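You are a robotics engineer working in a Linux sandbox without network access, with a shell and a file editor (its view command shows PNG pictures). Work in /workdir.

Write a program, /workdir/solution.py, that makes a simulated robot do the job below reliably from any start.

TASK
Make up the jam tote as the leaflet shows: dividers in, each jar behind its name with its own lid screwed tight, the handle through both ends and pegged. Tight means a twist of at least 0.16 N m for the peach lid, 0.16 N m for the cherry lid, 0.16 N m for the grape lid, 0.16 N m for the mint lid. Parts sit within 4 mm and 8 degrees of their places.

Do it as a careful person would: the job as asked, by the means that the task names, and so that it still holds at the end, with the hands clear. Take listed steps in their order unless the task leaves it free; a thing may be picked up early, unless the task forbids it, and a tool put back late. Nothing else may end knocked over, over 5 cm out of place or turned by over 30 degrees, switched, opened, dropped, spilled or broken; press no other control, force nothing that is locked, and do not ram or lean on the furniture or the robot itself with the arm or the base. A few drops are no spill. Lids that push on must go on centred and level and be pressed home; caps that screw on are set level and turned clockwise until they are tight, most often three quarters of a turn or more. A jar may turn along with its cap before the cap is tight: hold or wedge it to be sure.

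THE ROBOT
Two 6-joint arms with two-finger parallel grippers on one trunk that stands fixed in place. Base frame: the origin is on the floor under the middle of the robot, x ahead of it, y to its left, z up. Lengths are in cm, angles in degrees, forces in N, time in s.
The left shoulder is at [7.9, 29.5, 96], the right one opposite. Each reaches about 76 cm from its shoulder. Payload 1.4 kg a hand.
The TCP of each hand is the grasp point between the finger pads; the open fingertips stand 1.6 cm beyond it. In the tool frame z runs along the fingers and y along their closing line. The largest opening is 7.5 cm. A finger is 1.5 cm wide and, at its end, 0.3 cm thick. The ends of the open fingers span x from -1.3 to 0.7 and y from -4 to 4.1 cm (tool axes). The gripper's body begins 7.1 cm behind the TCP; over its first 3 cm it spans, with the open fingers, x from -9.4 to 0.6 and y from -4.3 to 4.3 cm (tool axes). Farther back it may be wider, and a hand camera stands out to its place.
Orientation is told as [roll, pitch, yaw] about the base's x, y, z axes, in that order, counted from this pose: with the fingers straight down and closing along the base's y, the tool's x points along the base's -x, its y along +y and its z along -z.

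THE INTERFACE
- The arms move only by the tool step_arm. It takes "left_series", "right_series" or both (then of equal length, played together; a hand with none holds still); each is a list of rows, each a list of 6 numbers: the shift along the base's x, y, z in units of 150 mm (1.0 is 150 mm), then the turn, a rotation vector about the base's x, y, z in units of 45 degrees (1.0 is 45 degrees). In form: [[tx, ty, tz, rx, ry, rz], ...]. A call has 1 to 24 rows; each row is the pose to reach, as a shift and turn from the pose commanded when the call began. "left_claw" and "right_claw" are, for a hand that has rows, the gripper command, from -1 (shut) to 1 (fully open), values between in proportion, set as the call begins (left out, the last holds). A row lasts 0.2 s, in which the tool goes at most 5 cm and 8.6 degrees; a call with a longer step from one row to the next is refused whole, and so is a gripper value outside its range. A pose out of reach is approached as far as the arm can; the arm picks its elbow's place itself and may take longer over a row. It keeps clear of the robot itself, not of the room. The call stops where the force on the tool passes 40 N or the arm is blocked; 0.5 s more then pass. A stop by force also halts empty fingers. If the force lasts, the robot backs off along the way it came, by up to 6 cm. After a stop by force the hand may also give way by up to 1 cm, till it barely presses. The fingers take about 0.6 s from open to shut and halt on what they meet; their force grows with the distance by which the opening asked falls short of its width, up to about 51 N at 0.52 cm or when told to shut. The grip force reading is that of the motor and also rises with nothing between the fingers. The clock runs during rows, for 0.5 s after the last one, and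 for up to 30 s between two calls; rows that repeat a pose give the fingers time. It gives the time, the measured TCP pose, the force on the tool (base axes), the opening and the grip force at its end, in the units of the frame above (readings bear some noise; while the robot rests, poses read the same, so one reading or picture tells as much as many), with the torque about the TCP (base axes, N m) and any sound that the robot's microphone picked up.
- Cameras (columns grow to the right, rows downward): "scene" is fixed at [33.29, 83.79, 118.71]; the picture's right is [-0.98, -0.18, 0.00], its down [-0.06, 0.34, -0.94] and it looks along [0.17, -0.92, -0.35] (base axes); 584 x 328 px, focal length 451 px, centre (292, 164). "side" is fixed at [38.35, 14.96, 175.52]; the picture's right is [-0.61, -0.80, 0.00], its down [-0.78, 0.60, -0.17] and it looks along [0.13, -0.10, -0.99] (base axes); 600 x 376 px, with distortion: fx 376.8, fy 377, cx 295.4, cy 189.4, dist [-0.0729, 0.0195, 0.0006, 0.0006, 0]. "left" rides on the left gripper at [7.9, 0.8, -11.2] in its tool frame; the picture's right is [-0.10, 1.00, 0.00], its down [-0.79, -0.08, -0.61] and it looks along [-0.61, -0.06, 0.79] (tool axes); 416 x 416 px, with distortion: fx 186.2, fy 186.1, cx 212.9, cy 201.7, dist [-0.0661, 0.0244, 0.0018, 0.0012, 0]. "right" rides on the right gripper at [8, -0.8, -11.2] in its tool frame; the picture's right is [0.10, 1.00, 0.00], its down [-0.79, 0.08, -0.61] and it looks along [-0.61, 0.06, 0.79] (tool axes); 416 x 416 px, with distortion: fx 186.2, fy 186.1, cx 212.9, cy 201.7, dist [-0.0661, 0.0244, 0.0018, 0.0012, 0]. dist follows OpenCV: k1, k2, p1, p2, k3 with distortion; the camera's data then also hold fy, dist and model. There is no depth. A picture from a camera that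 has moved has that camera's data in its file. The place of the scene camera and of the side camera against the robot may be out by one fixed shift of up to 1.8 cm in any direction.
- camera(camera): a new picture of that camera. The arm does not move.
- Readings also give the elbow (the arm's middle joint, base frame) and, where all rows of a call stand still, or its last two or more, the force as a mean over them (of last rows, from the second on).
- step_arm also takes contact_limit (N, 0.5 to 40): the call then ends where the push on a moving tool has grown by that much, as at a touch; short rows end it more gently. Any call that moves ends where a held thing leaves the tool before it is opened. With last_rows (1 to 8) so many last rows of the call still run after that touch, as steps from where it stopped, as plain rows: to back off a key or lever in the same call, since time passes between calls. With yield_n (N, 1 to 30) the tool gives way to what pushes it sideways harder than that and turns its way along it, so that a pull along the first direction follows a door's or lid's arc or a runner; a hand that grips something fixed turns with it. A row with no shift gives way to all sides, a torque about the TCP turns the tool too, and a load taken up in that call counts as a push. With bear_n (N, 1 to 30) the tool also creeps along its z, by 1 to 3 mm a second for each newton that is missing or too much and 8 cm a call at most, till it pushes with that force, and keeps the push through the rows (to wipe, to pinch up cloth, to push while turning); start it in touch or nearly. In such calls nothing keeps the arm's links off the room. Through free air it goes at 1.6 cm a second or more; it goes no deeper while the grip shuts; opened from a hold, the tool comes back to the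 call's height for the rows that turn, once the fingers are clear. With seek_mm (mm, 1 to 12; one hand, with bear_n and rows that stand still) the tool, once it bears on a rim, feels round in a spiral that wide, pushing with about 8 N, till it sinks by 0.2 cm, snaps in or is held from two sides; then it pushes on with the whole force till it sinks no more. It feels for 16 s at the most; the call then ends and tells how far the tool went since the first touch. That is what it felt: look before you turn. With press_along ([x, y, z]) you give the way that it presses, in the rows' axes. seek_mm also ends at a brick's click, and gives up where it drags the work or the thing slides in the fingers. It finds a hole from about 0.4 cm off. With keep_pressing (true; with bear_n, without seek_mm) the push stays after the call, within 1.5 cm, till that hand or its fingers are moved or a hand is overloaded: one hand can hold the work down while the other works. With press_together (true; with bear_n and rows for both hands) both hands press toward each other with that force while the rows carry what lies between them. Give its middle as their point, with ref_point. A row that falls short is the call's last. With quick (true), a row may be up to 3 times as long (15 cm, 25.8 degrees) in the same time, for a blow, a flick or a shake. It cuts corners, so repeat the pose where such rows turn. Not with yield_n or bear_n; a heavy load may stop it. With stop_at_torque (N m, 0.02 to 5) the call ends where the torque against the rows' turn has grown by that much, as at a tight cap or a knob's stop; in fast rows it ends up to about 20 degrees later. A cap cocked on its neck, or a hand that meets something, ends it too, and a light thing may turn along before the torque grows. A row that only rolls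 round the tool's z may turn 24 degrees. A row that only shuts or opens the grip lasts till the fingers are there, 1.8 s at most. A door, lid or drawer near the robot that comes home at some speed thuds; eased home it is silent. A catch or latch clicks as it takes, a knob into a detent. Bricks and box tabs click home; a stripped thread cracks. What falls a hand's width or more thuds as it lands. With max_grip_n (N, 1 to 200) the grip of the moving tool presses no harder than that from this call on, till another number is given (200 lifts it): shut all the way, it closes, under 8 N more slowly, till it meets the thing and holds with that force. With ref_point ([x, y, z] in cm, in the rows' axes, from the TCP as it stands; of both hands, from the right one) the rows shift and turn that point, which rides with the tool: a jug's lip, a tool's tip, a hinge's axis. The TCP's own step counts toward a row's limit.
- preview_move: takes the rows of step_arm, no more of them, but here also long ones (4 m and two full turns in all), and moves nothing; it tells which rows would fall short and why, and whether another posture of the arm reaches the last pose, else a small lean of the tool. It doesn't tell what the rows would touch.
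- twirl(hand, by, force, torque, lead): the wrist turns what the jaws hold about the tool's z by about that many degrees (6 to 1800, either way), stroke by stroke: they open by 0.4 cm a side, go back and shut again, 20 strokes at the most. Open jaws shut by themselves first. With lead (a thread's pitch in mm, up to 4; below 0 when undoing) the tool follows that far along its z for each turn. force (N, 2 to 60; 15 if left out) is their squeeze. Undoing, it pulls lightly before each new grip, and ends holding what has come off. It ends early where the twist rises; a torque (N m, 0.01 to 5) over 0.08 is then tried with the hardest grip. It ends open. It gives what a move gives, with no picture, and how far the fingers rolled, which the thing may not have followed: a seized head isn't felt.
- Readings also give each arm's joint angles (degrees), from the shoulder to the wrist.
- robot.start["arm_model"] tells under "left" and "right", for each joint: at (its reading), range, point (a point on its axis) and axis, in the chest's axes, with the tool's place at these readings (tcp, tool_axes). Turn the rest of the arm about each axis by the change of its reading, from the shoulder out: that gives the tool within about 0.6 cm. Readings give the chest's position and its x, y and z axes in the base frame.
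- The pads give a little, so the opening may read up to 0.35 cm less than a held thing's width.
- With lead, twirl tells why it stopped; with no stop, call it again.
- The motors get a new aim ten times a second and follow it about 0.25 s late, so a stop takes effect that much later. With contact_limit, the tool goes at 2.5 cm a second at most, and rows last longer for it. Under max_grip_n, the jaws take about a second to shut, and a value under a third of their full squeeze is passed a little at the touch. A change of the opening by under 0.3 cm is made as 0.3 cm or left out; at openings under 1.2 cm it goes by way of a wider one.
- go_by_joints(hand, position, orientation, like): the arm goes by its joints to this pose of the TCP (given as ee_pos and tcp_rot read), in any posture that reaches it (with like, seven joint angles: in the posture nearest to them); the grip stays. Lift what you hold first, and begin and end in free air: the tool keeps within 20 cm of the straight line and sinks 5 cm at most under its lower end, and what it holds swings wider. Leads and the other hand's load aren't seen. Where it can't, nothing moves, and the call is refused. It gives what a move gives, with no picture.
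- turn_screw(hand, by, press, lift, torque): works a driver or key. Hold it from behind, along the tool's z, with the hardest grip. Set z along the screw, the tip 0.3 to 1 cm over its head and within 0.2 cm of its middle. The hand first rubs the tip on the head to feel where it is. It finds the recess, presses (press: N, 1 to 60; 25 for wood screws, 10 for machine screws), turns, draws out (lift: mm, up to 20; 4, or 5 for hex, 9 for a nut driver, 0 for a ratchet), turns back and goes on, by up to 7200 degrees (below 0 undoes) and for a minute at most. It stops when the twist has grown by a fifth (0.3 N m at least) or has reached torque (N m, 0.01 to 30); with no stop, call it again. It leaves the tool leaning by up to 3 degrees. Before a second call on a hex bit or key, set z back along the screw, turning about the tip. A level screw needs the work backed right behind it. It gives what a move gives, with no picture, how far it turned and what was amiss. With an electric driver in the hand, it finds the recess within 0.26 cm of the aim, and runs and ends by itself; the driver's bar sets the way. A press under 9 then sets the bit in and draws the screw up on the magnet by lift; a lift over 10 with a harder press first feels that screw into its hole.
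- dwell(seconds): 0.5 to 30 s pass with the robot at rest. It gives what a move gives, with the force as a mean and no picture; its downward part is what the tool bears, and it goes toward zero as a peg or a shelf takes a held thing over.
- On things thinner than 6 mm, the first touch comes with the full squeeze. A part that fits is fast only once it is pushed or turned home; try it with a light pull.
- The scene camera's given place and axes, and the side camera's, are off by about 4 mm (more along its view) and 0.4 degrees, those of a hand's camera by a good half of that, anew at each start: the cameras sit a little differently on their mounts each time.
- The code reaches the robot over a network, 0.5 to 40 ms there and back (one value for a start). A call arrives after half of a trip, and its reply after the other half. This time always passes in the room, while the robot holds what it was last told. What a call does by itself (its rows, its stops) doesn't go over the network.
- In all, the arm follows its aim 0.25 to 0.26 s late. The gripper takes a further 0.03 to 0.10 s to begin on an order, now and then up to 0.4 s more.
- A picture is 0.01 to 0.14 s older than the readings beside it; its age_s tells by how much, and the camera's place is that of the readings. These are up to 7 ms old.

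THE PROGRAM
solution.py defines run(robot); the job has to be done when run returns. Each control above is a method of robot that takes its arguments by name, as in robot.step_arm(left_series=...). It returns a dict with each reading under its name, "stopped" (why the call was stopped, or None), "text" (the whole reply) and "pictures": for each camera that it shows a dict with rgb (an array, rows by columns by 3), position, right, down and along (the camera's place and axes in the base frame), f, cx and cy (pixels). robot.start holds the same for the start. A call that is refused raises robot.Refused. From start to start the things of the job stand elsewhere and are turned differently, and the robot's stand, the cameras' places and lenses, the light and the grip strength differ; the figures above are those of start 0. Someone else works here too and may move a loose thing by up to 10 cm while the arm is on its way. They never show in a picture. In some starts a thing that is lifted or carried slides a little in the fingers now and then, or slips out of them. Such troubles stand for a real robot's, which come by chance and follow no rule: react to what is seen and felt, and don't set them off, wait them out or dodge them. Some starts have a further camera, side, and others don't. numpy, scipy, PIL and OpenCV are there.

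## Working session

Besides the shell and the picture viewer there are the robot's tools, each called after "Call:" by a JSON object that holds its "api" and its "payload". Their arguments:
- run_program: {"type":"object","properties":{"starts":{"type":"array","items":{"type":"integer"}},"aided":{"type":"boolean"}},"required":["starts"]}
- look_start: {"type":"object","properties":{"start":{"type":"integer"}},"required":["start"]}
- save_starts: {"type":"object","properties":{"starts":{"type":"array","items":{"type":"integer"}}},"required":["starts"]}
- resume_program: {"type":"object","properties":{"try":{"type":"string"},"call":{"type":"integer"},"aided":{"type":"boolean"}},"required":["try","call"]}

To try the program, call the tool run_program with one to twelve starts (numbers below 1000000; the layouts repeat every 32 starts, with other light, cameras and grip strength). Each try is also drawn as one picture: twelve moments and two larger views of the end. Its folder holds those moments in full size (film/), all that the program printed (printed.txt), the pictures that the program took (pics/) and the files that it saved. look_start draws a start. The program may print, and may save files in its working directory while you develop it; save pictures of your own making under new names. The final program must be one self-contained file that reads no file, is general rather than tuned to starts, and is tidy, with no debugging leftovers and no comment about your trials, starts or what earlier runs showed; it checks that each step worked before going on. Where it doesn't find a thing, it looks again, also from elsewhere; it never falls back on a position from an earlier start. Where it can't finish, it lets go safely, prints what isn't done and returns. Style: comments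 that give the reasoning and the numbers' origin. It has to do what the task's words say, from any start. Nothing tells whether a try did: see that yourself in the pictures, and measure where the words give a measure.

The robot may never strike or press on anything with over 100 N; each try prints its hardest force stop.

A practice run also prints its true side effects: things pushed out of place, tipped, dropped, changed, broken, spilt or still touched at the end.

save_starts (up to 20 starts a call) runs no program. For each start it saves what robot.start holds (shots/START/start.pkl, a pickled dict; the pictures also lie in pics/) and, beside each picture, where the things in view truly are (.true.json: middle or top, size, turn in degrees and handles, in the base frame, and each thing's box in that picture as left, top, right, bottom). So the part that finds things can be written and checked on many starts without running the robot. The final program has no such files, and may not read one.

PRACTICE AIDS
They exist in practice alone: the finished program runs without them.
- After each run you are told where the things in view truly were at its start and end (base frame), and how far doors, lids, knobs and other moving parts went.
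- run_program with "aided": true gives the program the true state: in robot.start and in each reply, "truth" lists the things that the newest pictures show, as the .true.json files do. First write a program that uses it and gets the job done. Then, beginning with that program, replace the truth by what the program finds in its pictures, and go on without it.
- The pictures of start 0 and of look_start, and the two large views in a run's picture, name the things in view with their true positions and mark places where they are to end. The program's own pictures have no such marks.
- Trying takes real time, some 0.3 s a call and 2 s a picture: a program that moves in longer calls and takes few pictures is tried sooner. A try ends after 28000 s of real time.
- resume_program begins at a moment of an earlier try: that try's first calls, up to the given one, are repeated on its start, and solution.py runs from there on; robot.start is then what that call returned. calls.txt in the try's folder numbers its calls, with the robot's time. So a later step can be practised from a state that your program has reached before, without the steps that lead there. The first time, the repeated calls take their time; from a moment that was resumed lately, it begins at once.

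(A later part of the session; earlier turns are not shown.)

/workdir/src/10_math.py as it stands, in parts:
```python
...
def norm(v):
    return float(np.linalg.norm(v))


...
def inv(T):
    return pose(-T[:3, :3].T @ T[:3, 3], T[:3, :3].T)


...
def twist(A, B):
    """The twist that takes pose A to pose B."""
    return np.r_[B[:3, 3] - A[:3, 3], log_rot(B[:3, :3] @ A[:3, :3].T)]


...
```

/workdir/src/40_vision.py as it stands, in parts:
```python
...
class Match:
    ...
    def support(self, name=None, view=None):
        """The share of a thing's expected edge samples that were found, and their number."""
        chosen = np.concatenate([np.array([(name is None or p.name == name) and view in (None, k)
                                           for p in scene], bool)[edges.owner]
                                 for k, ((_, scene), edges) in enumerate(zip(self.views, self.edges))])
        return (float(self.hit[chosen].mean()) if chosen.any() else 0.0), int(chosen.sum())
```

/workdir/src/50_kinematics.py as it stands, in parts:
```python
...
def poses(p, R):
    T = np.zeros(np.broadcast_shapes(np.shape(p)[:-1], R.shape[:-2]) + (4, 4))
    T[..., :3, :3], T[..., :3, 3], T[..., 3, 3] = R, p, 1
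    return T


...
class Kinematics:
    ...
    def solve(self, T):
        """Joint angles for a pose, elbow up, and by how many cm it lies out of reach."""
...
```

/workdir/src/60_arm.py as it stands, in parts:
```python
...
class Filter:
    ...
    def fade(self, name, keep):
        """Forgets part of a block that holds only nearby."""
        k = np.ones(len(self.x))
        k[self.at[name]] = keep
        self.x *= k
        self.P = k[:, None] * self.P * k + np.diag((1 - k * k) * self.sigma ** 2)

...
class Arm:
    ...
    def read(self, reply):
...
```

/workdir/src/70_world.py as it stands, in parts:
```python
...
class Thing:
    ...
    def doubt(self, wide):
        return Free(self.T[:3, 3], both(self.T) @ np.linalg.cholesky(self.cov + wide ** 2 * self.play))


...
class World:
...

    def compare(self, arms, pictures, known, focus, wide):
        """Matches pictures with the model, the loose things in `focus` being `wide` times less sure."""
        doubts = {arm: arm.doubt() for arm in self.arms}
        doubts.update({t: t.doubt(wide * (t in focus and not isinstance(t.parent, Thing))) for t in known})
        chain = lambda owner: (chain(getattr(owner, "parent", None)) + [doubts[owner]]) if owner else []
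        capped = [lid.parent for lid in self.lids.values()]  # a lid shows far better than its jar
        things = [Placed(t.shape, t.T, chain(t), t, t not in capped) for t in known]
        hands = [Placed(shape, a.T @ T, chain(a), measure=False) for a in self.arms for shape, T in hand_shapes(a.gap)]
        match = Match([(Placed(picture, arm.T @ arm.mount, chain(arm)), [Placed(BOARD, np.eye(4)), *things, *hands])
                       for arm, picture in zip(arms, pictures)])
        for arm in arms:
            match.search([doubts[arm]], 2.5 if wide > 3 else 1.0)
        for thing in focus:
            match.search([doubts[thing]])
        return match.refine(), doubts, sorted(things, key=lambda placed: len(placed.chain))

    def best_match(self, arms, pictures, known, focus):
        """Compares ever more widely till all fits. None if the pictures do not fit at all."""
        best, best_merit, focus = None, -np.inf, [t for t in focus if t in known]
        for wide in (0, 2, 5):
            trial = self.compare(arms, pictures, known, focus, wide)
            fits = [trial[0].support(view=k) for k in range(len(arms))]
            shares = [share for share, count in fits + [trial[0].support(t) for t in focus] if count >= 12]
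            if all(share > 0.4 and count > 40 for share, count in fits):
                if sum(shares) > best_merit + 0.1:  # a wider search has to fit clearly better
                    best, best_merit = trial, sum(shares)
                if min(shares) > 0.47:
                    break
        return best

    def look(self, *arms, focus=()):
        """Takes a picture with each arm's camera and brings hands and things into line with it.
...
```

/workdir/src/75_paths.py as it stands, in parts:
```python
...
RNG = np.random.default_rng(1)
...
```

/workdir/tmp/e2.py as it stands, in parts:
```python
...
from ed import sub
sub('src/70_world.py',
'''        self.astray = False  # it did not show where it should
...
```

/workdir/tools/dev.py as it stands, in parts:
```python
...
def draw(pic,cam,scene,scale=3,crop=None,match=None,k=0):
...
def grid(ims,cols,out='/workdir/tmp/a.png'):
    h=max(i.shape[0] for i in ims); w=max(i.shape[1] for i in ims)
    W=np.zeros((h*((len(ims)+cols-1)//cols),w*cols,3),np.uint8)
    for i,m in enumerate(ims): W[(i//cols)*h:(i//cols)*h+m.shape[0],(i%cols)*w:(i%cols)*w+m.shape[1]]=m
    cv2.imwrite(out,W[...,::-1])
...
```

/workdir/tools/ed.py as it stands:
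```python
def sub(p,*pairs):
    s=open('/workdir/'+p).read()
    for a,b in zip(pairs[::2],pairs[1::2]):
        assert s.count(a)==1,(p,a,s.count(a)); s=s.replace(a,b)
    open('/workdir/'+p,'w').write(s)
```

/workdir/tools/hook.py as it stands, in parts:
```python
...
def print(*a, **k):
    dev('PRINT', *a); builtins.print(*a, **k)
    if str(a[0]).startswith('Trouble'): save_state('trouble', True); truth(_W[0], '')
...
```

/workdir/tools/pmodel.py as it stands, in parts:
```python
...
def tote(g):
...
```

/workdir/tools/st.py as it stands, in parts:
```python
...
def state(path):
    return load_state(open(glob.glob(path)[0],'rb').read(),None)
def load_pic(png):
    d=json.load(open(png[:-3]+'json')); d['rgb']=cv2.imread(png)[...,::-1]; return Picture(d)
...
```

```bash
cd /workdir
cat src/40_vision.py; sed -n 1,60p src/20_shapes.py; cat tools/st.py tools/variant.py
```

```text
# ---------------------------------------------------------------- seeing
# The joint readings are degrees off, so each picture is matched against the edges of the model.
# That gives the true pose of the hand and of the things in view, relative to each other.


GAMMA = 2.2  # pictures are blurred in linear light, so edges are located there


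class Picture:
    def __init__(self, data):
        self.rgb = np.ascontiguousarray(data["rgb"][..., :3], np.float32)
        self.focal = np.array([data["f"], data.get("fy", data["f"])], float)
        self.centre = np.array([data["cx"], data["cy"]], float) - 0.5  # whole numbers at pixel centres
        self.dist = np.array(data.get("dist", np.zeros(5)), float)
        self.size = np.array(self.rgb.shape[1::-1])
        self.told = pose(data["position"], square(np.array([data["right"], data["down"], data["along"]]).T))

    def project(self, points):
        """Pixels of points in the camera's frame; far outside the picture for points out of view."""
        seen = points[..., 2] > 0.5
        xy = points[..., :2] / np.where(seen, points[..., 2], 1)[..., None]
        x, y = xy[..., 0], xy[..., 1]
        r2 = x * x + y * y
        k1, k2, p1, p2, k3 = self.dist
        gain = 1 + r2 * (k1 + r2 * (k2 + r2 * k3))
        bent = np.stack([x * gain + 2 * p1 * x * y + p2 * (r2 + 2 * x * x),
                         y * gain + p1 * (r2 + 2 * y * y) + 2 * p2 * x * y], -1)
        return np.where((seen & (r2 < 3))[..., None], bent * self.focal + self.centre, -1e4)

    def rays(self, pixels):
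        K = np.array([[self.focal[0], 0, self.centre[0]], [0, self.focal[1], self.centre[1]], [0, 0, 1]])
        xy = cv2.undistortPoints(np.asarray(pixels, float).reshape(-1, 1, 2), K, self.dist)[:, 0]
        return unit(np.c_[xy, np.ones(len(xy))])

    def inside(self, pixels, border=3):
        return ((pixels > border) & (pixels < self.size - 1 - border)).all(-1)

    def colours(self, pixels):
        """Interpolated colours at a two-dimensional array of pixels."""
        return cv2.remap(self.rgb, pixels.astype(np.float32), None, cv2.INTER_LINEAR,
                         borderMode=cv2.BORDER_REPLICATE)


def chroma(rgb):
    logs = np.log(rgb + 12)  # the offset keeps grain in dark places from reading as colour
    return logs[..., [0, 2]] - logs[..., 1:2]


def likeness(seen, wanted):
    """0 to 1: how well a chroma fits a material's, which glare may pale and shade may deepen."""
    size = (wanted * wanted).sum(-1) + 1e-6
    scale = np.clip((seen * wanted).sum(-1) / size, 0.4, 1.6)
    miss = ((seen - scale[..., None] * wanted) ** 2).sum(-1)
    return np.exp(-0.5 * miss / (0.085 + 0.17 * scale * np.sqrt(size)) ** 2)


def cast(scene, camera, rays):
    """First hits of rays (camera frame) among (shape, pose) pairs: distance, material, normal, owner."""
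    far, owner = np.full(len(rays), np.inf), np.full(len(rays), -1)
    material, normal = np.full(len(rays), UNKNOWN), np.zeros((len(rays), 3))
    for i, (shape, T) in enumerate(scene):
        local = inv(T) @ camera
        f, m, n = shape.cast(local[:3, 3], rays @ local[:3, :3].T)
        k = f < far
        far[k], material[k], normal[k], owner[k] = f[k], m[k], n[k] @ T[:3, :3].T, i
    return far, material, normal, owner


class Edges:
    """Samples of the model's edges that a camera should see, with the materials on both sides."""

    def __init__(self, picture, camera, scene, wanted, spacing, clean):
        parts = []
        for i in wanted:
            shape, T = scene[i]
            local = inv(camera) @ T
            points, tangents = shape.edges(inv(local)[:3, 3])
            seen = apply(local, points)
            pixels = picture.project(seen)
            k = np.flatnonzero(picture.inside(pixels))
            step = picture.project(seen[k] + EDGE_STEP * tangents[k] @ local[:3, :3].T) - pixels[k]
            length = np.minimum(np.linalg.norm(step, axis=1), spacing)
            keep = (np.diff(np.r_[0, np.cumsum(length) // spacing]) > 0) & (length > 0.1)
            k, along = k[keep], unit(step[keep])
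            parts.append((np.full(len(k), i), k, points[k], seen[k], pixels[k], along))
        self.owner, self.index, self.local, seen, self.pixels, along = map(np.concatenate, zip(*parts))
        self.across = along[:, ::-1] * [-1, 1]
        self.sides = np.zeros((len(seen), 2), int)
        if not len(seen):
            return
        # An edge counts if nothing hides it, the surfaces on its two sides differ, and each of
        # them is at least `clean` pixels wide, so that blur does not merge it with the next edge.
        offsets = np.array([-clean, -0.35, 0.35, clean])
        probes = self.pixels[None] + offsets[:, None, None] * self.across[None]
        far, material, normal, owner = (a.reshape(4, len(seen), *a.shape[1:])
                                        for a in cast(scene, camera, picture.rays(probes)))
        depth = np.linalg.norm(seen, axis=1)
        slack = 0.25 + 0.012 * depth
        bend = lambda a, b: np.linalg.norm(normal[a] - normal[b], axis=1)
        far = np.minimum(far, 1e3)
        visible = far[1:3].min(0) > depth - slack
        own = ((owner[1:3] == self.owner) & (far[1:3] < depth + 2 * slack)).any(0)
        differ = (material[1] != material[2]) | (bend(1, 2) > 0.5) | (np.abs(far[1] - far[2]) > 4 * slack)
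        wide = ((material[0] == material[1]) & (material[3] == material[2])
                & (bend(0, 1) < 0.8) & (bend(2, 3) < 0.8))
        self.sides = material[1:3].T
        self.keep(visible & own & differ & wide)

    def keep(self, mask):
        for name in ("owner", "index", "local", "pixels", "across", "sides"):
            setattr(self, name, getattr(self, name)[mask])

    def scan(self, picture, reach):
        """Looks across each edge. Gives the offsets (px), the contrast there and a 0 to 1 score
        for how much the picture at each offset looks like that edge."""
        t = np.arange(-2 * reach - 4, 2 * reach + 5) / 2
        line = self.pixels[:, None] + t[None, :, None] * self.across[:, None]
        along = self.across[:, None, ::-1] * [1, -1]
        profile = sum(picture.colours(line + s * along) for s in (-1.2, 0, 1.2)) / 3
        contrast = np.linalg.norm(profile[:, 6:-2] - profile[:, 2:-6], axis=2)
        score = contrast ** 2 / (contrast ** 2 + (12 + 0.12 * profile[:, 4:-4].mean(2)) ** 2)
        light = profile ** GAMMA
        contrast = np.linalg.norm(light[:, 6:-2] - light[:, 2:-6], axis=2)
        tint = chroma(profile)
        for side, seen in zip(self.sides.T, (tint[:, :-8], tint[:, 8:])):
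            like = likeness(seen, CHROMA[side][:, None])
            like[side == UNKNOWN] = 0.7
            score *= 0.2 + 0.8 * like
        return t[4:-4], contrast, score * picture.inside(line[:, 4:-4], 1)


class Free:
    """An unknown pose: a correction about `point`, with prior twists `spread` (6 x n, one sigma)."""

    def __init__(self, point, spread):
        self.point, self.spread = np.array(point, float), np.array(spread, float)
        self.z = np.zeros(self.spread.shape[1])
        self.cov = self.spread @ self.spread.T

    def motion(self):
        x = self.spread @ self.z
        return shifted(about(self.point, exp_rot(x[3:])), x[:3])

    def sigma(self, point, directions):
        """The uncertainty that is left at a point, along the worst of the given directions."""
        J = np.array([np.r_[d, np.cross(point - self.point, d)] for d in directions])
        return float(np.sqrt(np.linalg.eigvalsh(J @ self.cov @ J.T).max()))


class Placed:
    """A shape or a picture at a guessed pose, moved by a chain of unknowns (the outermost first)."""

    def __init__(self, what, guess, chain=(), name=None, measure=True):
        self.what, self.guess, self.chain, self.name, self.measure = what, guess, tuple(chain), name, measure

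    @property
    def T(self):
        T = self.guess
        for free in reversed(self.chain):
            T = free.motion() @ T
        return T


class Match:
    """Fits unknown poses so that the model's edges fall on those in the pictures.
    views is a list of (placed picture, list of placed shapes)."""

    def __init__(self, views):
        self.views = views
        self.free = list({id(f): f for camera, scene in views for p in [camera] + scene for f in p.chain}.values())
        ends = np.cumsum([len(f.z) for f in self.free])
        self.slot = {id(f): slice(end - len(f.z), end) for f, end in zip(self.free, ends)}
        self.rng = np.random.default_rng(0)

    @property
    def z(self):
        return np.concatenate([f.z for f in self.free])

    @z.setter
    def z(self, value):
        for f in self.free:
            f.z = value[self.slot[id(f)]].copy()

    def predict(self, spacing, clean):
        self.edges = [Edges(camera.what, camera.T, [(p.what, p.T) for p in scene],
                            [i for i, p in enumerate(scene) if p.measure], spacing, clean)
                      for camera, scene in self.views]

    def linearise(self):
        """Moves the samples to the present poses; gives their shift across the edge per unknown."""
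        rows = []
        for (camera, scene), edges in zip(self.views, self.edges):
            world = np.zeros((len(edges.owner), 3))
            for i in np.unique(edges.owner):
                world[edges.owner == i] = apply(scene[i].T, edges.local[edges.owner == i])
            eye = camera.T
            seen = apply(inv(eye), world)
            edges.pixels = camera.what.project(seen)
            slope = np.stack([((camera.what.project(seen + 0.01 * e) - edges.pixels) * edges.across).sum(1)
                              for e in np.eye(3)], 1) / 0.01 @ eye[:3, :3].T
            slope[~camera.what.inside(edges.pixels, -30)] = 0
            J = np.zeros((len(world), len(self.z)))
            for f in self.free:
                sign = np.array([f in p.chain for p in scene], float)[edges.owner] - (f in camera.chain)
                lever = world - apply(f.motion(), f.point)
                J[:, self.slot[id(f)]] = sign[:, None] * np.c_[slope, np.cross(lever, slope)] @ f.spread
            rows.append(J)
        return np.vstack(rows)

    def scan(self, reach):
        scans = [e.scan(camera.what, reach) for (camera, _), e in zip(self.views, self.edges) if len(e.owner)]
        return scans[0][0], np.vstack([s[1] for s in scans]), np.vstack([s[2] for s in scans])

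    def search(self, only=None, scale=1.0):
        """Coarse step: tries thousands of poses from the prior against the scanned edges and
        narrows down on the best. With `only`, just those unknowns are varied."""
        self.predict(5, 1.0)
        J = self.linearise()
        vary = np.zeros(J.shape[1], bool)
        for f in only or self.free:
            vary[self.slot[id(f)]] = True
        moves = np.abs(J[:, vary]).sum(1) > 0
        if moves.sum() < 6:
            return
        J = J[moves][:, vary]
        spread = scale * np.percentile(np.linalg.norm(J, axis=1), 75)
        reach = int(np.clip(3 * spread, 6, 45))
        score = self.scan(reach)[2][moves].astype(np.float32)
        rows, start = np.arange(len(J)) * score.shape[1], self.z[vary]
        tries = self.rng.normal(size=(2500, vary.sum())) * scale
        tries[0] = 0
        for blur in np.geomspace(max(0.3 * spread, 1.2), 1.0, 6):
            wide = cv2.dilate(score, np.ones((1, 2 * int(blur) + 1), np.uint8))
            wide = cv2.GaussianBlur(wide, (0, 1), 1.5 * blur, borderType=cv2.BORDER_CONSTANT).ravel()
            at = np.clip(np.rint(2 * (tries @ J.T + reach)), 0, score.shape[1] - 1).astype(int)
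            merit = wide[at + rows].sum(1) - 0.25 * ((start + tries) ** 2).sum(1)
            best = tries[np.argsort(-merit)[:40]]
            jitter = self.rng.normal(size=(1200, 40)) @ (best - best.mean(0)) / np.sqrt(40)
            tries = np.vstack([best, best[self.rng.integers(0, 40, 1200)] + 0.5 * jitter])
        z = self.z
        z[vary] += best[0]
        self.z = z

    def refine(self, widths=(3.0, 2.0, 1.2, 0.8, 0.8)):
        """Fine step: Gauss-Newton on the sub-pixel offsets of the nearest fitting edges."""
        for i, width in enumerate(widths):
            if i in (0, 2):
                self.predict(3, 1.8)
            J = self.linearise()
            self.offset = self.weight = self.hit = np.zeros(len(J))
            if len(J) < 3:
                return self
            t, contrast, score = self.scan(int(2.5 * width) + 2)
            left, mid, right = contrast[:, :-2], contrast[:, 1:-1], contrast[:, 2:]
            peaks = (mid >= left) & (mid > right)
            pick = (peaks * score[:, 1:-1] * np.exp(-0.5 * (t[1:-1] / (1.3 * width)) ** 2)).argmax(1)
            at = np.arange(len(J)), pick
            curve = np.minimum(left[at] - 2 * mid[at] + right[at], -1e-6)
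            self.offset = t[1:-1][pick] + np.clip(0.25 * (left[at] - right[at]) / curve, -0.25, 0.25)
            quality = score[:, 1:-1][at] * peaks[at]
            z, step = self.z, np.zeros(J.shape[1])
            for _ in range(4):
                # Samples count as 0.7 px each, thrice their scatter, since neighbours err alike.
                self.weight = quality / (1 + ((self.offset - J @ step) / (0.6 * width)) ** 2) ** 2 / 0.7 ** 2
                H = (J.T * self.weight) @ J + np.eye(len(z))
                step = np.linalg.solve(H, J.T @ (self.weight * self.offset) - z)
            self.z = z + step
            self.offset = self.offset - J @ step
            self.hit = np.minimum(quality / 0.3, 1) * np.exp(-0.5 * (self.offset / 0.7) ** 2)
        cov = np.linalg.inv(H)
        for f in self.free:
            f.cov = f.spread @ cov[self.slot[id(f)], self.slot[id(f)]] @ f.spread.T
        self.cov = cov
        return self

    def support(self, name=None, view=None):
        """The share of a thing's expected edge samples that were found, and their number."""
        chosen = np.concatenate([np.array([(name is None or p.name == name) and view in (None, k)
                                           for p in scene], bool)[edges.owner]
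                                 for k, ((_, scene), edges) in enumerate(zip(self.views, self.edges))])
        return (float(self.hit[chosen].mean()) if chosen.any() else 0.0), int(chosen.sum())


# ---------------------------------------------------------------- shapes
# Every thing is modelled as a few convex solids. They serve to predict the edges that a camera
# sees, to tell what hides what, and to keep the arm clear.

# Colours as (log red/green, log blue/green), which light and shade change little.
COLOURS = {"board": (-0.24, 0.27), "wood": (0.24, -0.48), "walnut": (0.40, -0.17),
           "peg": (0.08, -0.17), "table": (0.04, -0.12), "grey": (0.02, 0.02),
           "peach": (0.52, -0.80), "cherry": (1.10, 0.05), "grape": (0.42, 0.78),
           "mint": (-0.62, -0.55), "peach jam": (0.48, -0.95), "cherry jam": (0.95, 0.05),
           "grape jam": (0.32, 0.50), "mint jam": (-0.45, -0.85), "unknown": (0, 0)}
MATERIAL = {name: i for i, name in enumerate(COLOURS)}
CHROMA = np.array(list(COLOURS.values()), np.float32)
UNKNOWN = MATERIAL["unknown"]
EDGE_STEP = 0.12  # between edge samples: under 2 px at the nearest working distance


class Shape:
    def __init__(self):
        self.solids, self.points, self.tangents, self.cones, self.corners = [], [], [], [], []

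    def line(self, a, b):
        n = max(1, int(norm(b - a) / EDGE_STEP + 0.37))
        self.points.append(a + np.outer((np.arange(n) + 0.5) / n, b - a))
        self.tangents.append(np.tile(unit(b - a), (n, 1)))

    def loft(self, A, B, material, edges=True):
        """The convex solid between two outlines with equally many corners."""
        A, B = np.array(A, float), np.array(B, float)
        A1, B1 = np.roll(A, -1, 0), np.roll(B, -1, 0)
        normals = unit(np.vstack([np.cross(A, A1).sum(0), np.cross(B, B1).sum(0),
                                  np.cross(B1 - A, B - A1)]))
        corners = np.vstack([A, B])
        on_face = np.vstack([A[:1], B[:1], A])
        normals *= np.sign(((on_face - corners.mean(0)) * normals).sum(1))[:, None]
        self.solids.append((normals, (corners @ normals.T).max(0), MATERIAL[material]))
        self.corners.append(corners)
        if edges:
            for a, b in zip(np.vstack([A, B, A]), np.vstack([A1, B1, B])):
                self.line(a, b)
        return self

    def box(self, x, y, z, material, edges=True):
        ring = [(x[0], y[0]), (x[1], y[0]), (x[1], y[1]), (x[0], y[1])]
        return self.loft(*[[(a, b, c) for a, b in ring] for c in z], material, edges)

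    def plate(self, outline, y, material, edges=True):
        """An outline in x and z, extruded along y."""
        return self.loft(*[[(a, b, c) for a, c in outline] for b in y], material, edges)

    def circle(self, radius, z, at=(0, 0)):
        a = np.linspace(0, 2 * np.pi, int(2 * np.pi * radius / EDGE_STEP + 0.37), endpoint=False)
        self.points.append(np.c_[at[0] + radius * np.cos(a), at[1] + radius * np.sin(a), np.full_like(a, z)])
        self.tangents.append(np.c_[-np.sin(a), np.cos(a), 0 * a])

    def lathe(self, profile, material, edges=True, at=(0, 0)):
        """A round solid about z from (radius, z) pairs."""
        a = np.arange(24) * np.pi / 12
        ring = lambda r, z: np.c_[at[0] + r * np.cos(a), at[1] + r * np.sin(a), np.full(24, z)]
exec(open('/workdir/tools/dev.py').read())
import types
os.chdir('/workdir/tmp'); sys.path.insert(0,'/workdir')
h=open('/workdir/tools/hook.py').read(); exec(h[h.index('_CLS = '):h.index('_run = run')].replace('_W[0] = w','pass')); os.chdir('/workdir')
def state(path):
    return load_state(open(glob.glob(path)[0],'rb').read(),None)
def load_pic(png):
    d=json.load(open(png[:-3]+'json')); d['rgb']=cv2.imread(png)[...,::-1]; return Picture(d)
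def relook(w,png,**k):
    arm=getattr(w,png.split('_')[-1][:-4]); p=load_pic(png)
    arm.q=arm.kin.solve(p.told@inv(arm.mount))[0]; arm.errors.fade('local',0); arm.errors.P+=np.diag((0.1*arm.errors.sigma)**2); arm.picture=lambda:p
    return w.look(arm,**k)
# variant.py "start:regex" ... -> tmp/x_var.py, which limits to_do() to matching steps for those starts (0..31)
import sys,pickle
V={}
for a in sys.argv[1:]:
    ss,r=a.split(':',1)
    for s in ss.split(','):
        st=pickle.load(open(f'/workdir/shots/{s}/start.pkl','rb')); V[tuple(list(st['left_ee_pos'])+list(st['right_ee_pos']))]=r
open('/workdir/tmp/x_var.py','w').write('''import re
_V=%r
_to_do=to_do
def to_do(world):
    st=world.robot.start; k=np.r_[st['left_ee_pos'],st['right_ee_pos']]
    r=_V[min(_V,key=lambda v: norm(k-v))]
    return [s for s in _to_do(world) if re.search(r,s[0])]
'''%V)
```

```bash
cd /workdir && cat tools/dev.py; head -8 runs/039_start116/dev.txt | cut -c1-260; ls runs/039_start116/pics | head -8; head -12 runs/039_start116/calls.txt | cut -c1-200; cat tmp/t9.py; ls runs/039_start116/*.pkl | head -3; ls shots/0
```

```text
import pickle, sys, os, json, time
import glob
for f in sorted(glob.glob('/workdir/src/*.py')): exec(compile(open(f).read(),f,'exec'))
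np.set_printoptions(suppress=True,linewidth=200,precision=2)
def rpy2R(r): return Rotation.from_euler('xyz',r,degrees=True).as_matrix()@FINGERS_DOWN
def tool(o,h): return pose(o[h+'_ee_pos'],rpy2R(o[h+'_tcp_rot']))
def draw(pic,cam,scene,scale=3,crop=None,match=None,k=0):
    im=cv2.resize(pic.rgb.astype(np.uint8),None,fx=scale,fy=scale,interpolation=cv2.INTER_CUBIC)
    if match is None:
        e=Edges(pic,cam,scene,range(len(scene)),2.0,0.4); px=e.pixels; hit=np.ones(len(px))
    else:
        match.linearise(); n=np.cumsum([0]+[len(e.owner) for e in match.edges]); px=match.edges[k].pixels; hit=match.hit[n[k]:n[k+1]]
    for p,h in zip(px,hit):
        cv2.circle(im,tuple(np.round(((p+.5)*scale-.5)*4).astype(int)),3,(0,255,0) if h>.4 else (255,0,255),-1,cv2.LINE_AA,2)
    if crop: im=im[crop[1]*scale:crop[3]*scale,crop[0]*scale:crop[2]*scale]
    return im
def grid(ims,cols,out='/workdir/tmp/a.png'):
    h=max(i.shape[0] for i in ims); w=max(i.shape[1] for i in ims)
    W=np.zeros((h*((len(ims)+cols-1)//cols),w*cols,3),np.uint8)
    for i,m in enumerate(ims): W[(i//cols)*h:(i//cols)*h+m.shape[0],(i%cols)*w:(i%cols)*w+m.shape[1]]=m
    cv2.imwrite(out,W[...,::-1])
def shots(run):
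    L=pickle.load(open(f'/workdir/runs/{run}/log.pkl','rb'))
    return L[0][2],[(a['camera'],Picture(o['pictures'][a['camera']]),a['last'],a) for n,a,o in L if n=='camera']
[7] look True 0.1s l 0.85/182 [ 1.09  0.24 -0.22]
[8] look True 0.1s r 0.49/240 [-2.54 -1.56 -0.35]
[10] look True 0.1s l 0.73/265 [ 0.28 -0.41 -0.11]
[12] look True 0.2s r 0.46/255 [0.71 0.73 0.28]
[13] travel calls 1 0.0s left at [-23.   31.2  26.2] course -10 tilt 15 q [  4. -96.  88.  81.   3.  16.] err [-0.01 -0.08 -0.14]
[14] travel calls 1 0.0s right at [ -6.48 -12.44   5.81] course 20 tilt 24 q [ 18. -41.  62.  50. -13.  -0.] err [ 0.11  0.16 -0.14]
[15] look FAILED
[16] travel calls 1 0.0s left at [-7.06 10.4   9.17] course -22 tilt 18 q [-20. -47.  63.  58.  11.   1.] err [-0.02 -0.08  0.02]
000_left.json
000_left.png
000_right.json
000_right.png
000_scene.json
000_scene.png
000_side.json
000_side.png
1 0.8 s go_by_joints
2 4.9 s step_arm
3 5.0 s camera
4 5.7 s go_by_joints
5 7.8 s step_arm
6 7.8 s camera
7 8.2 s camera
8 8.3 s camera
9 10.5 s step_arm
10 10.6 s camera
11 12.8 s step_arm
12 12.8 s camera
exec(open('/workdir/tools/st.py').read())
import collections
res=collections.defaultdict(list)
for s in (112,113,114,115,117,118,119,120,121,122,123):
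    for tag in ('put-the-right-div','put-the-cherry'):
        f=glob.glob(f'runs/039_start{s}/state_*{tag}*')[0]; n=int(f.split('state_')[1][:4]); w=state(f)
        pics=sorted(glob.glob(f'runs/039_start{s}/pics/*.png'),key=lambda p:int(os.path.basename(p).split('_')[0]))
        for png in [p for p in pics if n-6<=int(os.path.basename(p).split('_')[0])<=n+3][-3:]:
            if not relook(w,png): continue
            p,cam,hands=w.views[-1]
            px=np.stack(np.meshgrid(np.arange(4,412,2.),np.arange(4,300,2.)),-1); far,mat,_,_=cast(w.shapes()+hands,cam,p.rays(px))
            mat=mat.reshape(px.shape[:2]); rgb=p.colours(px)
            for name in ('grape jam','grape','mint jam','mint','cherry jam','cherry','peach jam','peach','walnut'):
                m=cv2.erode((mat==MATERIAL[name]).astype(np.uint8),np.ones((3,3)))>0
                if m.sum()>25: res[name].append((s,*np.median(rgb[m],0),*np.median(chroma(rgb[m]),0),likeness(chroma(rgb[m]),CHROMA[MATERIAL[name]]).mean()))
for name,v in res.items():
    v=np.array(v); print(name,CHROMA[MATERIAL[name]].round(2),'n',len(v),'rgb',np.median(v[:,1:4],0),'chroma pct',np.percentile(v[:,4:6],[5,50,95],axis=0).round(2).tolist(),'like',np.percentile(v[:,6],[5,25,50]).round(2))
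for s in np.unique(np.array(res['grape jam'])[:,0]): v=np.array(res['grape jam']); print(int(s),v[v[:,0]==s][:,1:].mean(0).round(2))
runs/039_start116/state_0065_trouble.pkl
runs/039_start116/state_0069_trouble.pkl
runs/039_start116/state_0073_trouble.pkl
pics
start.pkl
```

```bash
cd /workdir && python3 - <<'E'
import sys; sys.path.insert(0,'tools')
from ed import sub
sub('src/70_world.py',
'''    def compare(self, arms, pictures, known, focus, wide):
        """Matches pictures with the model, the loose things in `focus` being `wide` times less sure."""
        doubts = {arm: arm.doubt() for arm in self.arms}
''','''    def compare(self, arms, pictures, known, focus, wide, scatter=0):
        """Matches pictures with the model, the loose things in `focus` being `wide` times less sure.
        With `scatter`, the match starts from a random guess of the hands' poses."""
        doubts = {arm: arm.doubt() for arm in self.arms}
        for arm in arms:
            doubts[arm].z = scatter * RNG.normal(size=6)
''',
'''        best, best_merit, focus = None, -np.inf, [t for t in focus if t in known]
''','''        if self.tote.local is None:
            # At first the readings may be 10 degrees off. A false match with the bare board then finds
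            # up to half of its edges, the true one two thirds or more.
            trials = [self.compare(arms, pictures, [], [], 0, scatter) for scatter in np.linspace(0, 1.5, 16)]
            best = max(trials, key=lambda trial: trial[0].support()[0])
            return best if best[0].support()[0] > 0.58 and best[0].support()[1] > 80 else None
        best, best_merit, focus = None, -np.inf, [t for t in focus if t in known]
''')
E
cat > tmp/t11.py <<'E'
exec(open('/workdir/tools/st.py').read())
for d in sorted(glob.glob('runs/039_start*')+glob.glob('runs/034_start*')):
    pics=sorted(glob.glob(d+'/pics/*.png'),key=lambda p:int(os.path.basename(p).split('_')[0]))
    w=state(sorted(glob.glob(d+'/state_*'))[0]); w.views=[]
    for t in w.things: t.local=None; t.parent=None
    for a in w.arms:
        a.errors.x[:]=0; a.errors['sag'][:]=(0, 0.02, 0.07, 0.31, 0.7, 0); a.errors.P=np.diag(a.errors.sigma**2)
    later=[p for p in pics if not os.path.basename(p).startswith('000')]
    out=[]
    for png in later[2:6]:
        arm=getattr(w,png.split('_')[-1][:-4]); p=load_pic(png); arm.q=arm.kin.solve(p.told@inv(arm.mount))[0]; arm.errors.fade('local',0)
        s=[w.compare([arm],[p],[],[],0,k)[0].support() for k in np.linspace(0,1.5,16)]
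        sh=np.array([x[0] for x in s]); arm.picture=lambda:p; T=arm.T; ok=w.look(arm)
        out.append('%s %d first %.2f best %.2f/%d n_good %2d worst-other %.2f mv %.1f'%(arm.side[0],ok,sh[0],sh.max(),s[sh.argmax()][1],(sh>sh.max()-.04).sum(),sh[sh<sh.max()-.1].max(initial=0),norm(twist(T,arm.T)[:3])))
    print(d[-3:],' | '.join(out[:2]),'||',[o.split()[5] for o in out[2:]],flush=True)
E
OMP_NUM_THREADS=1 timeout 560 python3 tmp/t11.py
```

```text
100 l 1 first 0.80 best 0.80/170 n_good 16 worst-other 0.00 mv 0.6 | r 1 first 0.72 best 0.73/246 n_good 15 worst-other 0.26 mv 1.1 || ['0.73/254', '0.71/259']
101 l 1 first 0.68 best 0.68/219 n_good 13 worst-other 0.22 mv 1.0 | r 1 first 0.69 best 0.70/225 n_good 15 worst-other 0.26 mv 1.0 || ['0.66/270', '0.77/252']
102 l 1 first 0.65 best 0.66/208 n_good 13 worst-other 0.19 mv 1.3 | r 1 first 0.80 best 0.80/226 n_good 15 worst-other 0.15 mv 0.9 || ['0.65/270', '0.77/255']
103 l 1 first 0.75 best 0.75/203 n_good 14 worst-other 0.46 mv 0.6 | r 1 first 0.80 best 0.82/230 n_good 16 worst-other 0.00 mv 0.6 || ['0.70/271', '0.79/252']
104 l 1 first 0.62 best 0.62/210 n_good 11 worst-other 0.40 mv 0.6 | r 1 first 0.74 best 0.75/237 n_good 14 worst-other 0.54 mv 0.7 || ['0.58/268', '0.76/258']
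105 l 1 first 0.70 best 0.70/193 n_good 14 worst-other 0.55 mv 0.9 | r 1 first 0.79 best 0.81/242 n_good 14 worst-other 0.26 mv 0.5 || ['0.69/267', '0.79/251']
106 l 1 first 0.72 best 0.73/189 n_good 15 worst-other 0.16 mv 0.7 | r 1 first 0.61 best 0.63/220 n_good 13 worst-other 0.44 mv 0.9 || ['0.70/260', '0.72/265']
107 l 1 first 0.74 best 0.75/201 n_good 16 worst-other 0.00 mv 0.7 | r 1 first 0.79 best 0.82/222 n_good 15 worst-other 0.64 mv 0.6 || ['0.68/271', '0.78/254']
108 l 1 first 0.70 best 0.74/193 n_good  7 worst-other 0.27 mv 0.5 | r 1 first 0.72 best 0.73/207 n_good 15 worst-other 0.25 mv 0.2 || ['0.72/251', '0.73/255']
109 l 1 first 0.76 best 0.76/192 n_good 15 worst-other 0.25 mv 0.7 | r 1 first 0.70 best 0.72/219 n_good 15 worst-other 0.26 mv 0.5 || ['0.65/280', '0.77/250']
110 l 1 first 0.74 best 0.74/181 n_good 13 worst-other 0.44 mv 0.5 | r 1 first 0.75 best 0.76/232 n_good 12 worst-other 0.65 mv 1.0 || ['0.69/269', '0.76/254']
111 l 1 first 0.72 best 0.75/248 n_good 13 worst-other 0.38 mv 1.2 | r 1 first 0.73 best 0.73/206 n_good 15 worst-other 0.56 mv 0.7 || ['0.75/263', '0.72/261']
112 l 1 first 0.72 best 0.73/207 n_good 14 worst-other 0.52 mv 1.8 | r 1 first 0.77 best 0.78/229 n_good 14 worst-other 0.60 mv 0.2 || ['0.65/269', '0.78/254']
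113 l 1 first 0.77 best 0.77/184 n_good 15 worst-other 0.14 mv 2.5 | r 1 first 0.71 best 0.72/217 n_good 15 worst-other 0.50 mv 1.3 || ['0.74/251', '0.71/253']
114 l 1 first 0.70 best 0.73/179 n_good 15 worst-other 0.38 mv 0.9 | r 1 first 0.77 best 0.78/241 n_good 13 worst-other 0.65 mv 0.9 || ['0.67/269', '0.78/258']
115 l 1 first 0.61 best 0.64/202 n_good 13 worst-other 0.40 mv 1.0 | r 1 first 0.76 best 0.76/235 n_good 10 worst-other 0.55 mv 1.1 || ['0.60/267', '0.75/255']
116 l 1 first 0.85 best 0.86/181 n_good 15 worst-other 0.33 mv 1.7 | r 0 first 0.43 best 0.58/231 n_good  7 worst-other 0.44 mv 0.0 || ['0.74/261', '0.75/336']
117 l 1 first 0.79 best 0.79/175 n_good 14 worst-other 0.32 mv 0.9 | r 1 first 0.74 best 0.75/217 n_good 15 worst-other 0.33 mv 0.7 || ['0.68/263', '0.80/252']
118 l 1 first 0.74 best 0.76/167 n_good 16 worst-other 0.00 mv 0.7 | r 1 first 0.77 best 0.78/206 n_good 14 worst-other 0.59 mv 0.8 || ['0.67/272', '0.79/251']
119 l 1 first 0.72 best 0.73/206 n_good 13 worst-other 0.40 mv 1.2 | r 1 first 0.79 best 0.80/232 n_good 13 worst-other 0.23 mv 1.3 || ['0.70/265', '0.78/252']
120 l 1 first 0.73 best 0.74/210 n_good 12 worst-other 0.28 mv 1.0 | r 1 first 0.76 best 0.77/229 n_good 15 worst-other 0.32 mv 0.6 || ['0.70/266', '0.77/254']
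121 l 1 first 0.76 best 0.77/195 n_good 14 worst-other 0.27 mv 0.7 | r 1 first 0.79 best 0.80/237 n_good 16 worst-other 0.00 mv 0.8 || ['0.70/261', '0.77/252']
122 l 1 first 0.75 best 0.76/197 n_good 13 worst-other 0.43 mv 1.5 | r 1 first 0.73 best 0.74/215 n_good 16 worst-other 0.00 mv 1.2 || ['0.69/268', '0.76/257']
123 l 1 first 0.73 best 0.75/204 n_good 14 worst-other 0.18 mv 1.3 | r 1 first 0.81 best 0.81/230 n_good 15 worst-other 0.34 mv 1.3 || ['0.69/262', '0.79/261']
```

```bash
cd /workdir && cat > tmp/t12.py <<'E'
exec(open('/workdir/tools/st.py').read())
d='runs/039_start116'
pics=sorted(glob.glob(d+'/pics/*.png'),key=lambda p:int(os.path.basename(p).split('_')[0]))
w=state(sorted(glob.glob(d+'/state_*'))[0]); w.views=[]
for t in w.things: t.local=None; t.parent=None
for a in w.arms:
    a.errors.x[:]=0; a.errors['sag'][:]=(0, 0.02, 0.07, 0.31, 0.7, 0); a.errors.P=np.diag(a.errors.sigma**2)
later=[p for p in pics if not os.path.basename(p).startswith('000')]; ims=[]
for png in (later[3],later[5]):
    arm=w.right; p=load_pic(png); arm.q=arm.kin.solve(p.told@inv(arm.mount))[0]
    s=[w.compare([arm],[p],[],[],0,k) for k in np.linspace(0,1.5,24)]
    for t in sorted(s,key=lambda t:-t[0].support()[0])[:12:2]: print(np.round(t[0].support(),2), (t[1][arm].spread@t[1][arm].z)*[1,1,1,57,57,57], t[1][arm].z)
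    b=max(s,key=lambda t:t[0].support()[0]); ims.append(draw(p,None,None,2,match=b[0]))
grid(ims,2)
E
OMP_NUM_THREADS=1 python3 tmp/t12.py
```

```text
[  0.58 231.  ] [ 0.76 -0.5  -0.24 -0.45  5.26 -3.71] [ 0.42 -0.18 -0.16 -0.11  2.46 -0.9 ]
[  0.58 230.  ] [ 0.74 -0.5  -0.25 -0.44  5.23 -3.76] [ 0.41 -0.18 -0.16 -0.1   2.44 -0.92]
[  0.58 226.  ] [ 0.7  -0.5  -0.27 -0.39  5.19 -3.91] [ 0.39 -0.19 -0.17 -0.07  2.39 -0.97]
[  0.58 233.  ] [ 0.73 -0.51 -0.28 -0.38  5.22 -3.86] [ 0.41 -0.19 -0.17 -0.07  2.41 -0.94]
[  0.58 232.  ] [ 0.73 -0.51 -0.27 -0.39  5.23 -3.83] [ 0.41 -0.19 -0.17 -0.08  2.42 -0.93]
[  0.57 231.  ] [ 0.73 -0.51 -0.27 -0.39  5.23 -3.84] [ 0.41 -0.19 -0.17 -0.07  2.42 -0.93]
[  0.75 336.  ] [ 0.67 -0.35 -0.26  0.23  6.13 -3.39] [ 0.36 -0.1  -0.23  0.13  3.18 -0.66]
[  0.75 337.  ] [ 0.67 -0.35 -0.26  0.22  6.14 -3.39] [ 0.36 -0.1  -0.23  0.12  3.19 -0.66]
[  0.74 340.  ] [ 0.67 -0.35 -0.26  0.22  6.13 -3.39] [ 0.36 -0.1  -0.22  0.12  3.18 -0.66]
[  0.66 332.  ] [ 0.27 -1.39 -0.41  3.22  5.04 -3.17] [ 0.15 -0.59 -0.14  1.59  2.05 -0.04]
[  0.66 332.  ] [ 0.26 -1.38 -0.41  3.2   5.   -3.17] [ 0.14 -0.58 -0.14  1.58  2.02 -0.05]
[  0.66 332.  ] [ 0.23 -1.38 -0.4   3.19  4.92 -3.17] [ 0.13 -0.58 -0.14  1.58  1.97 -0.06]
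```

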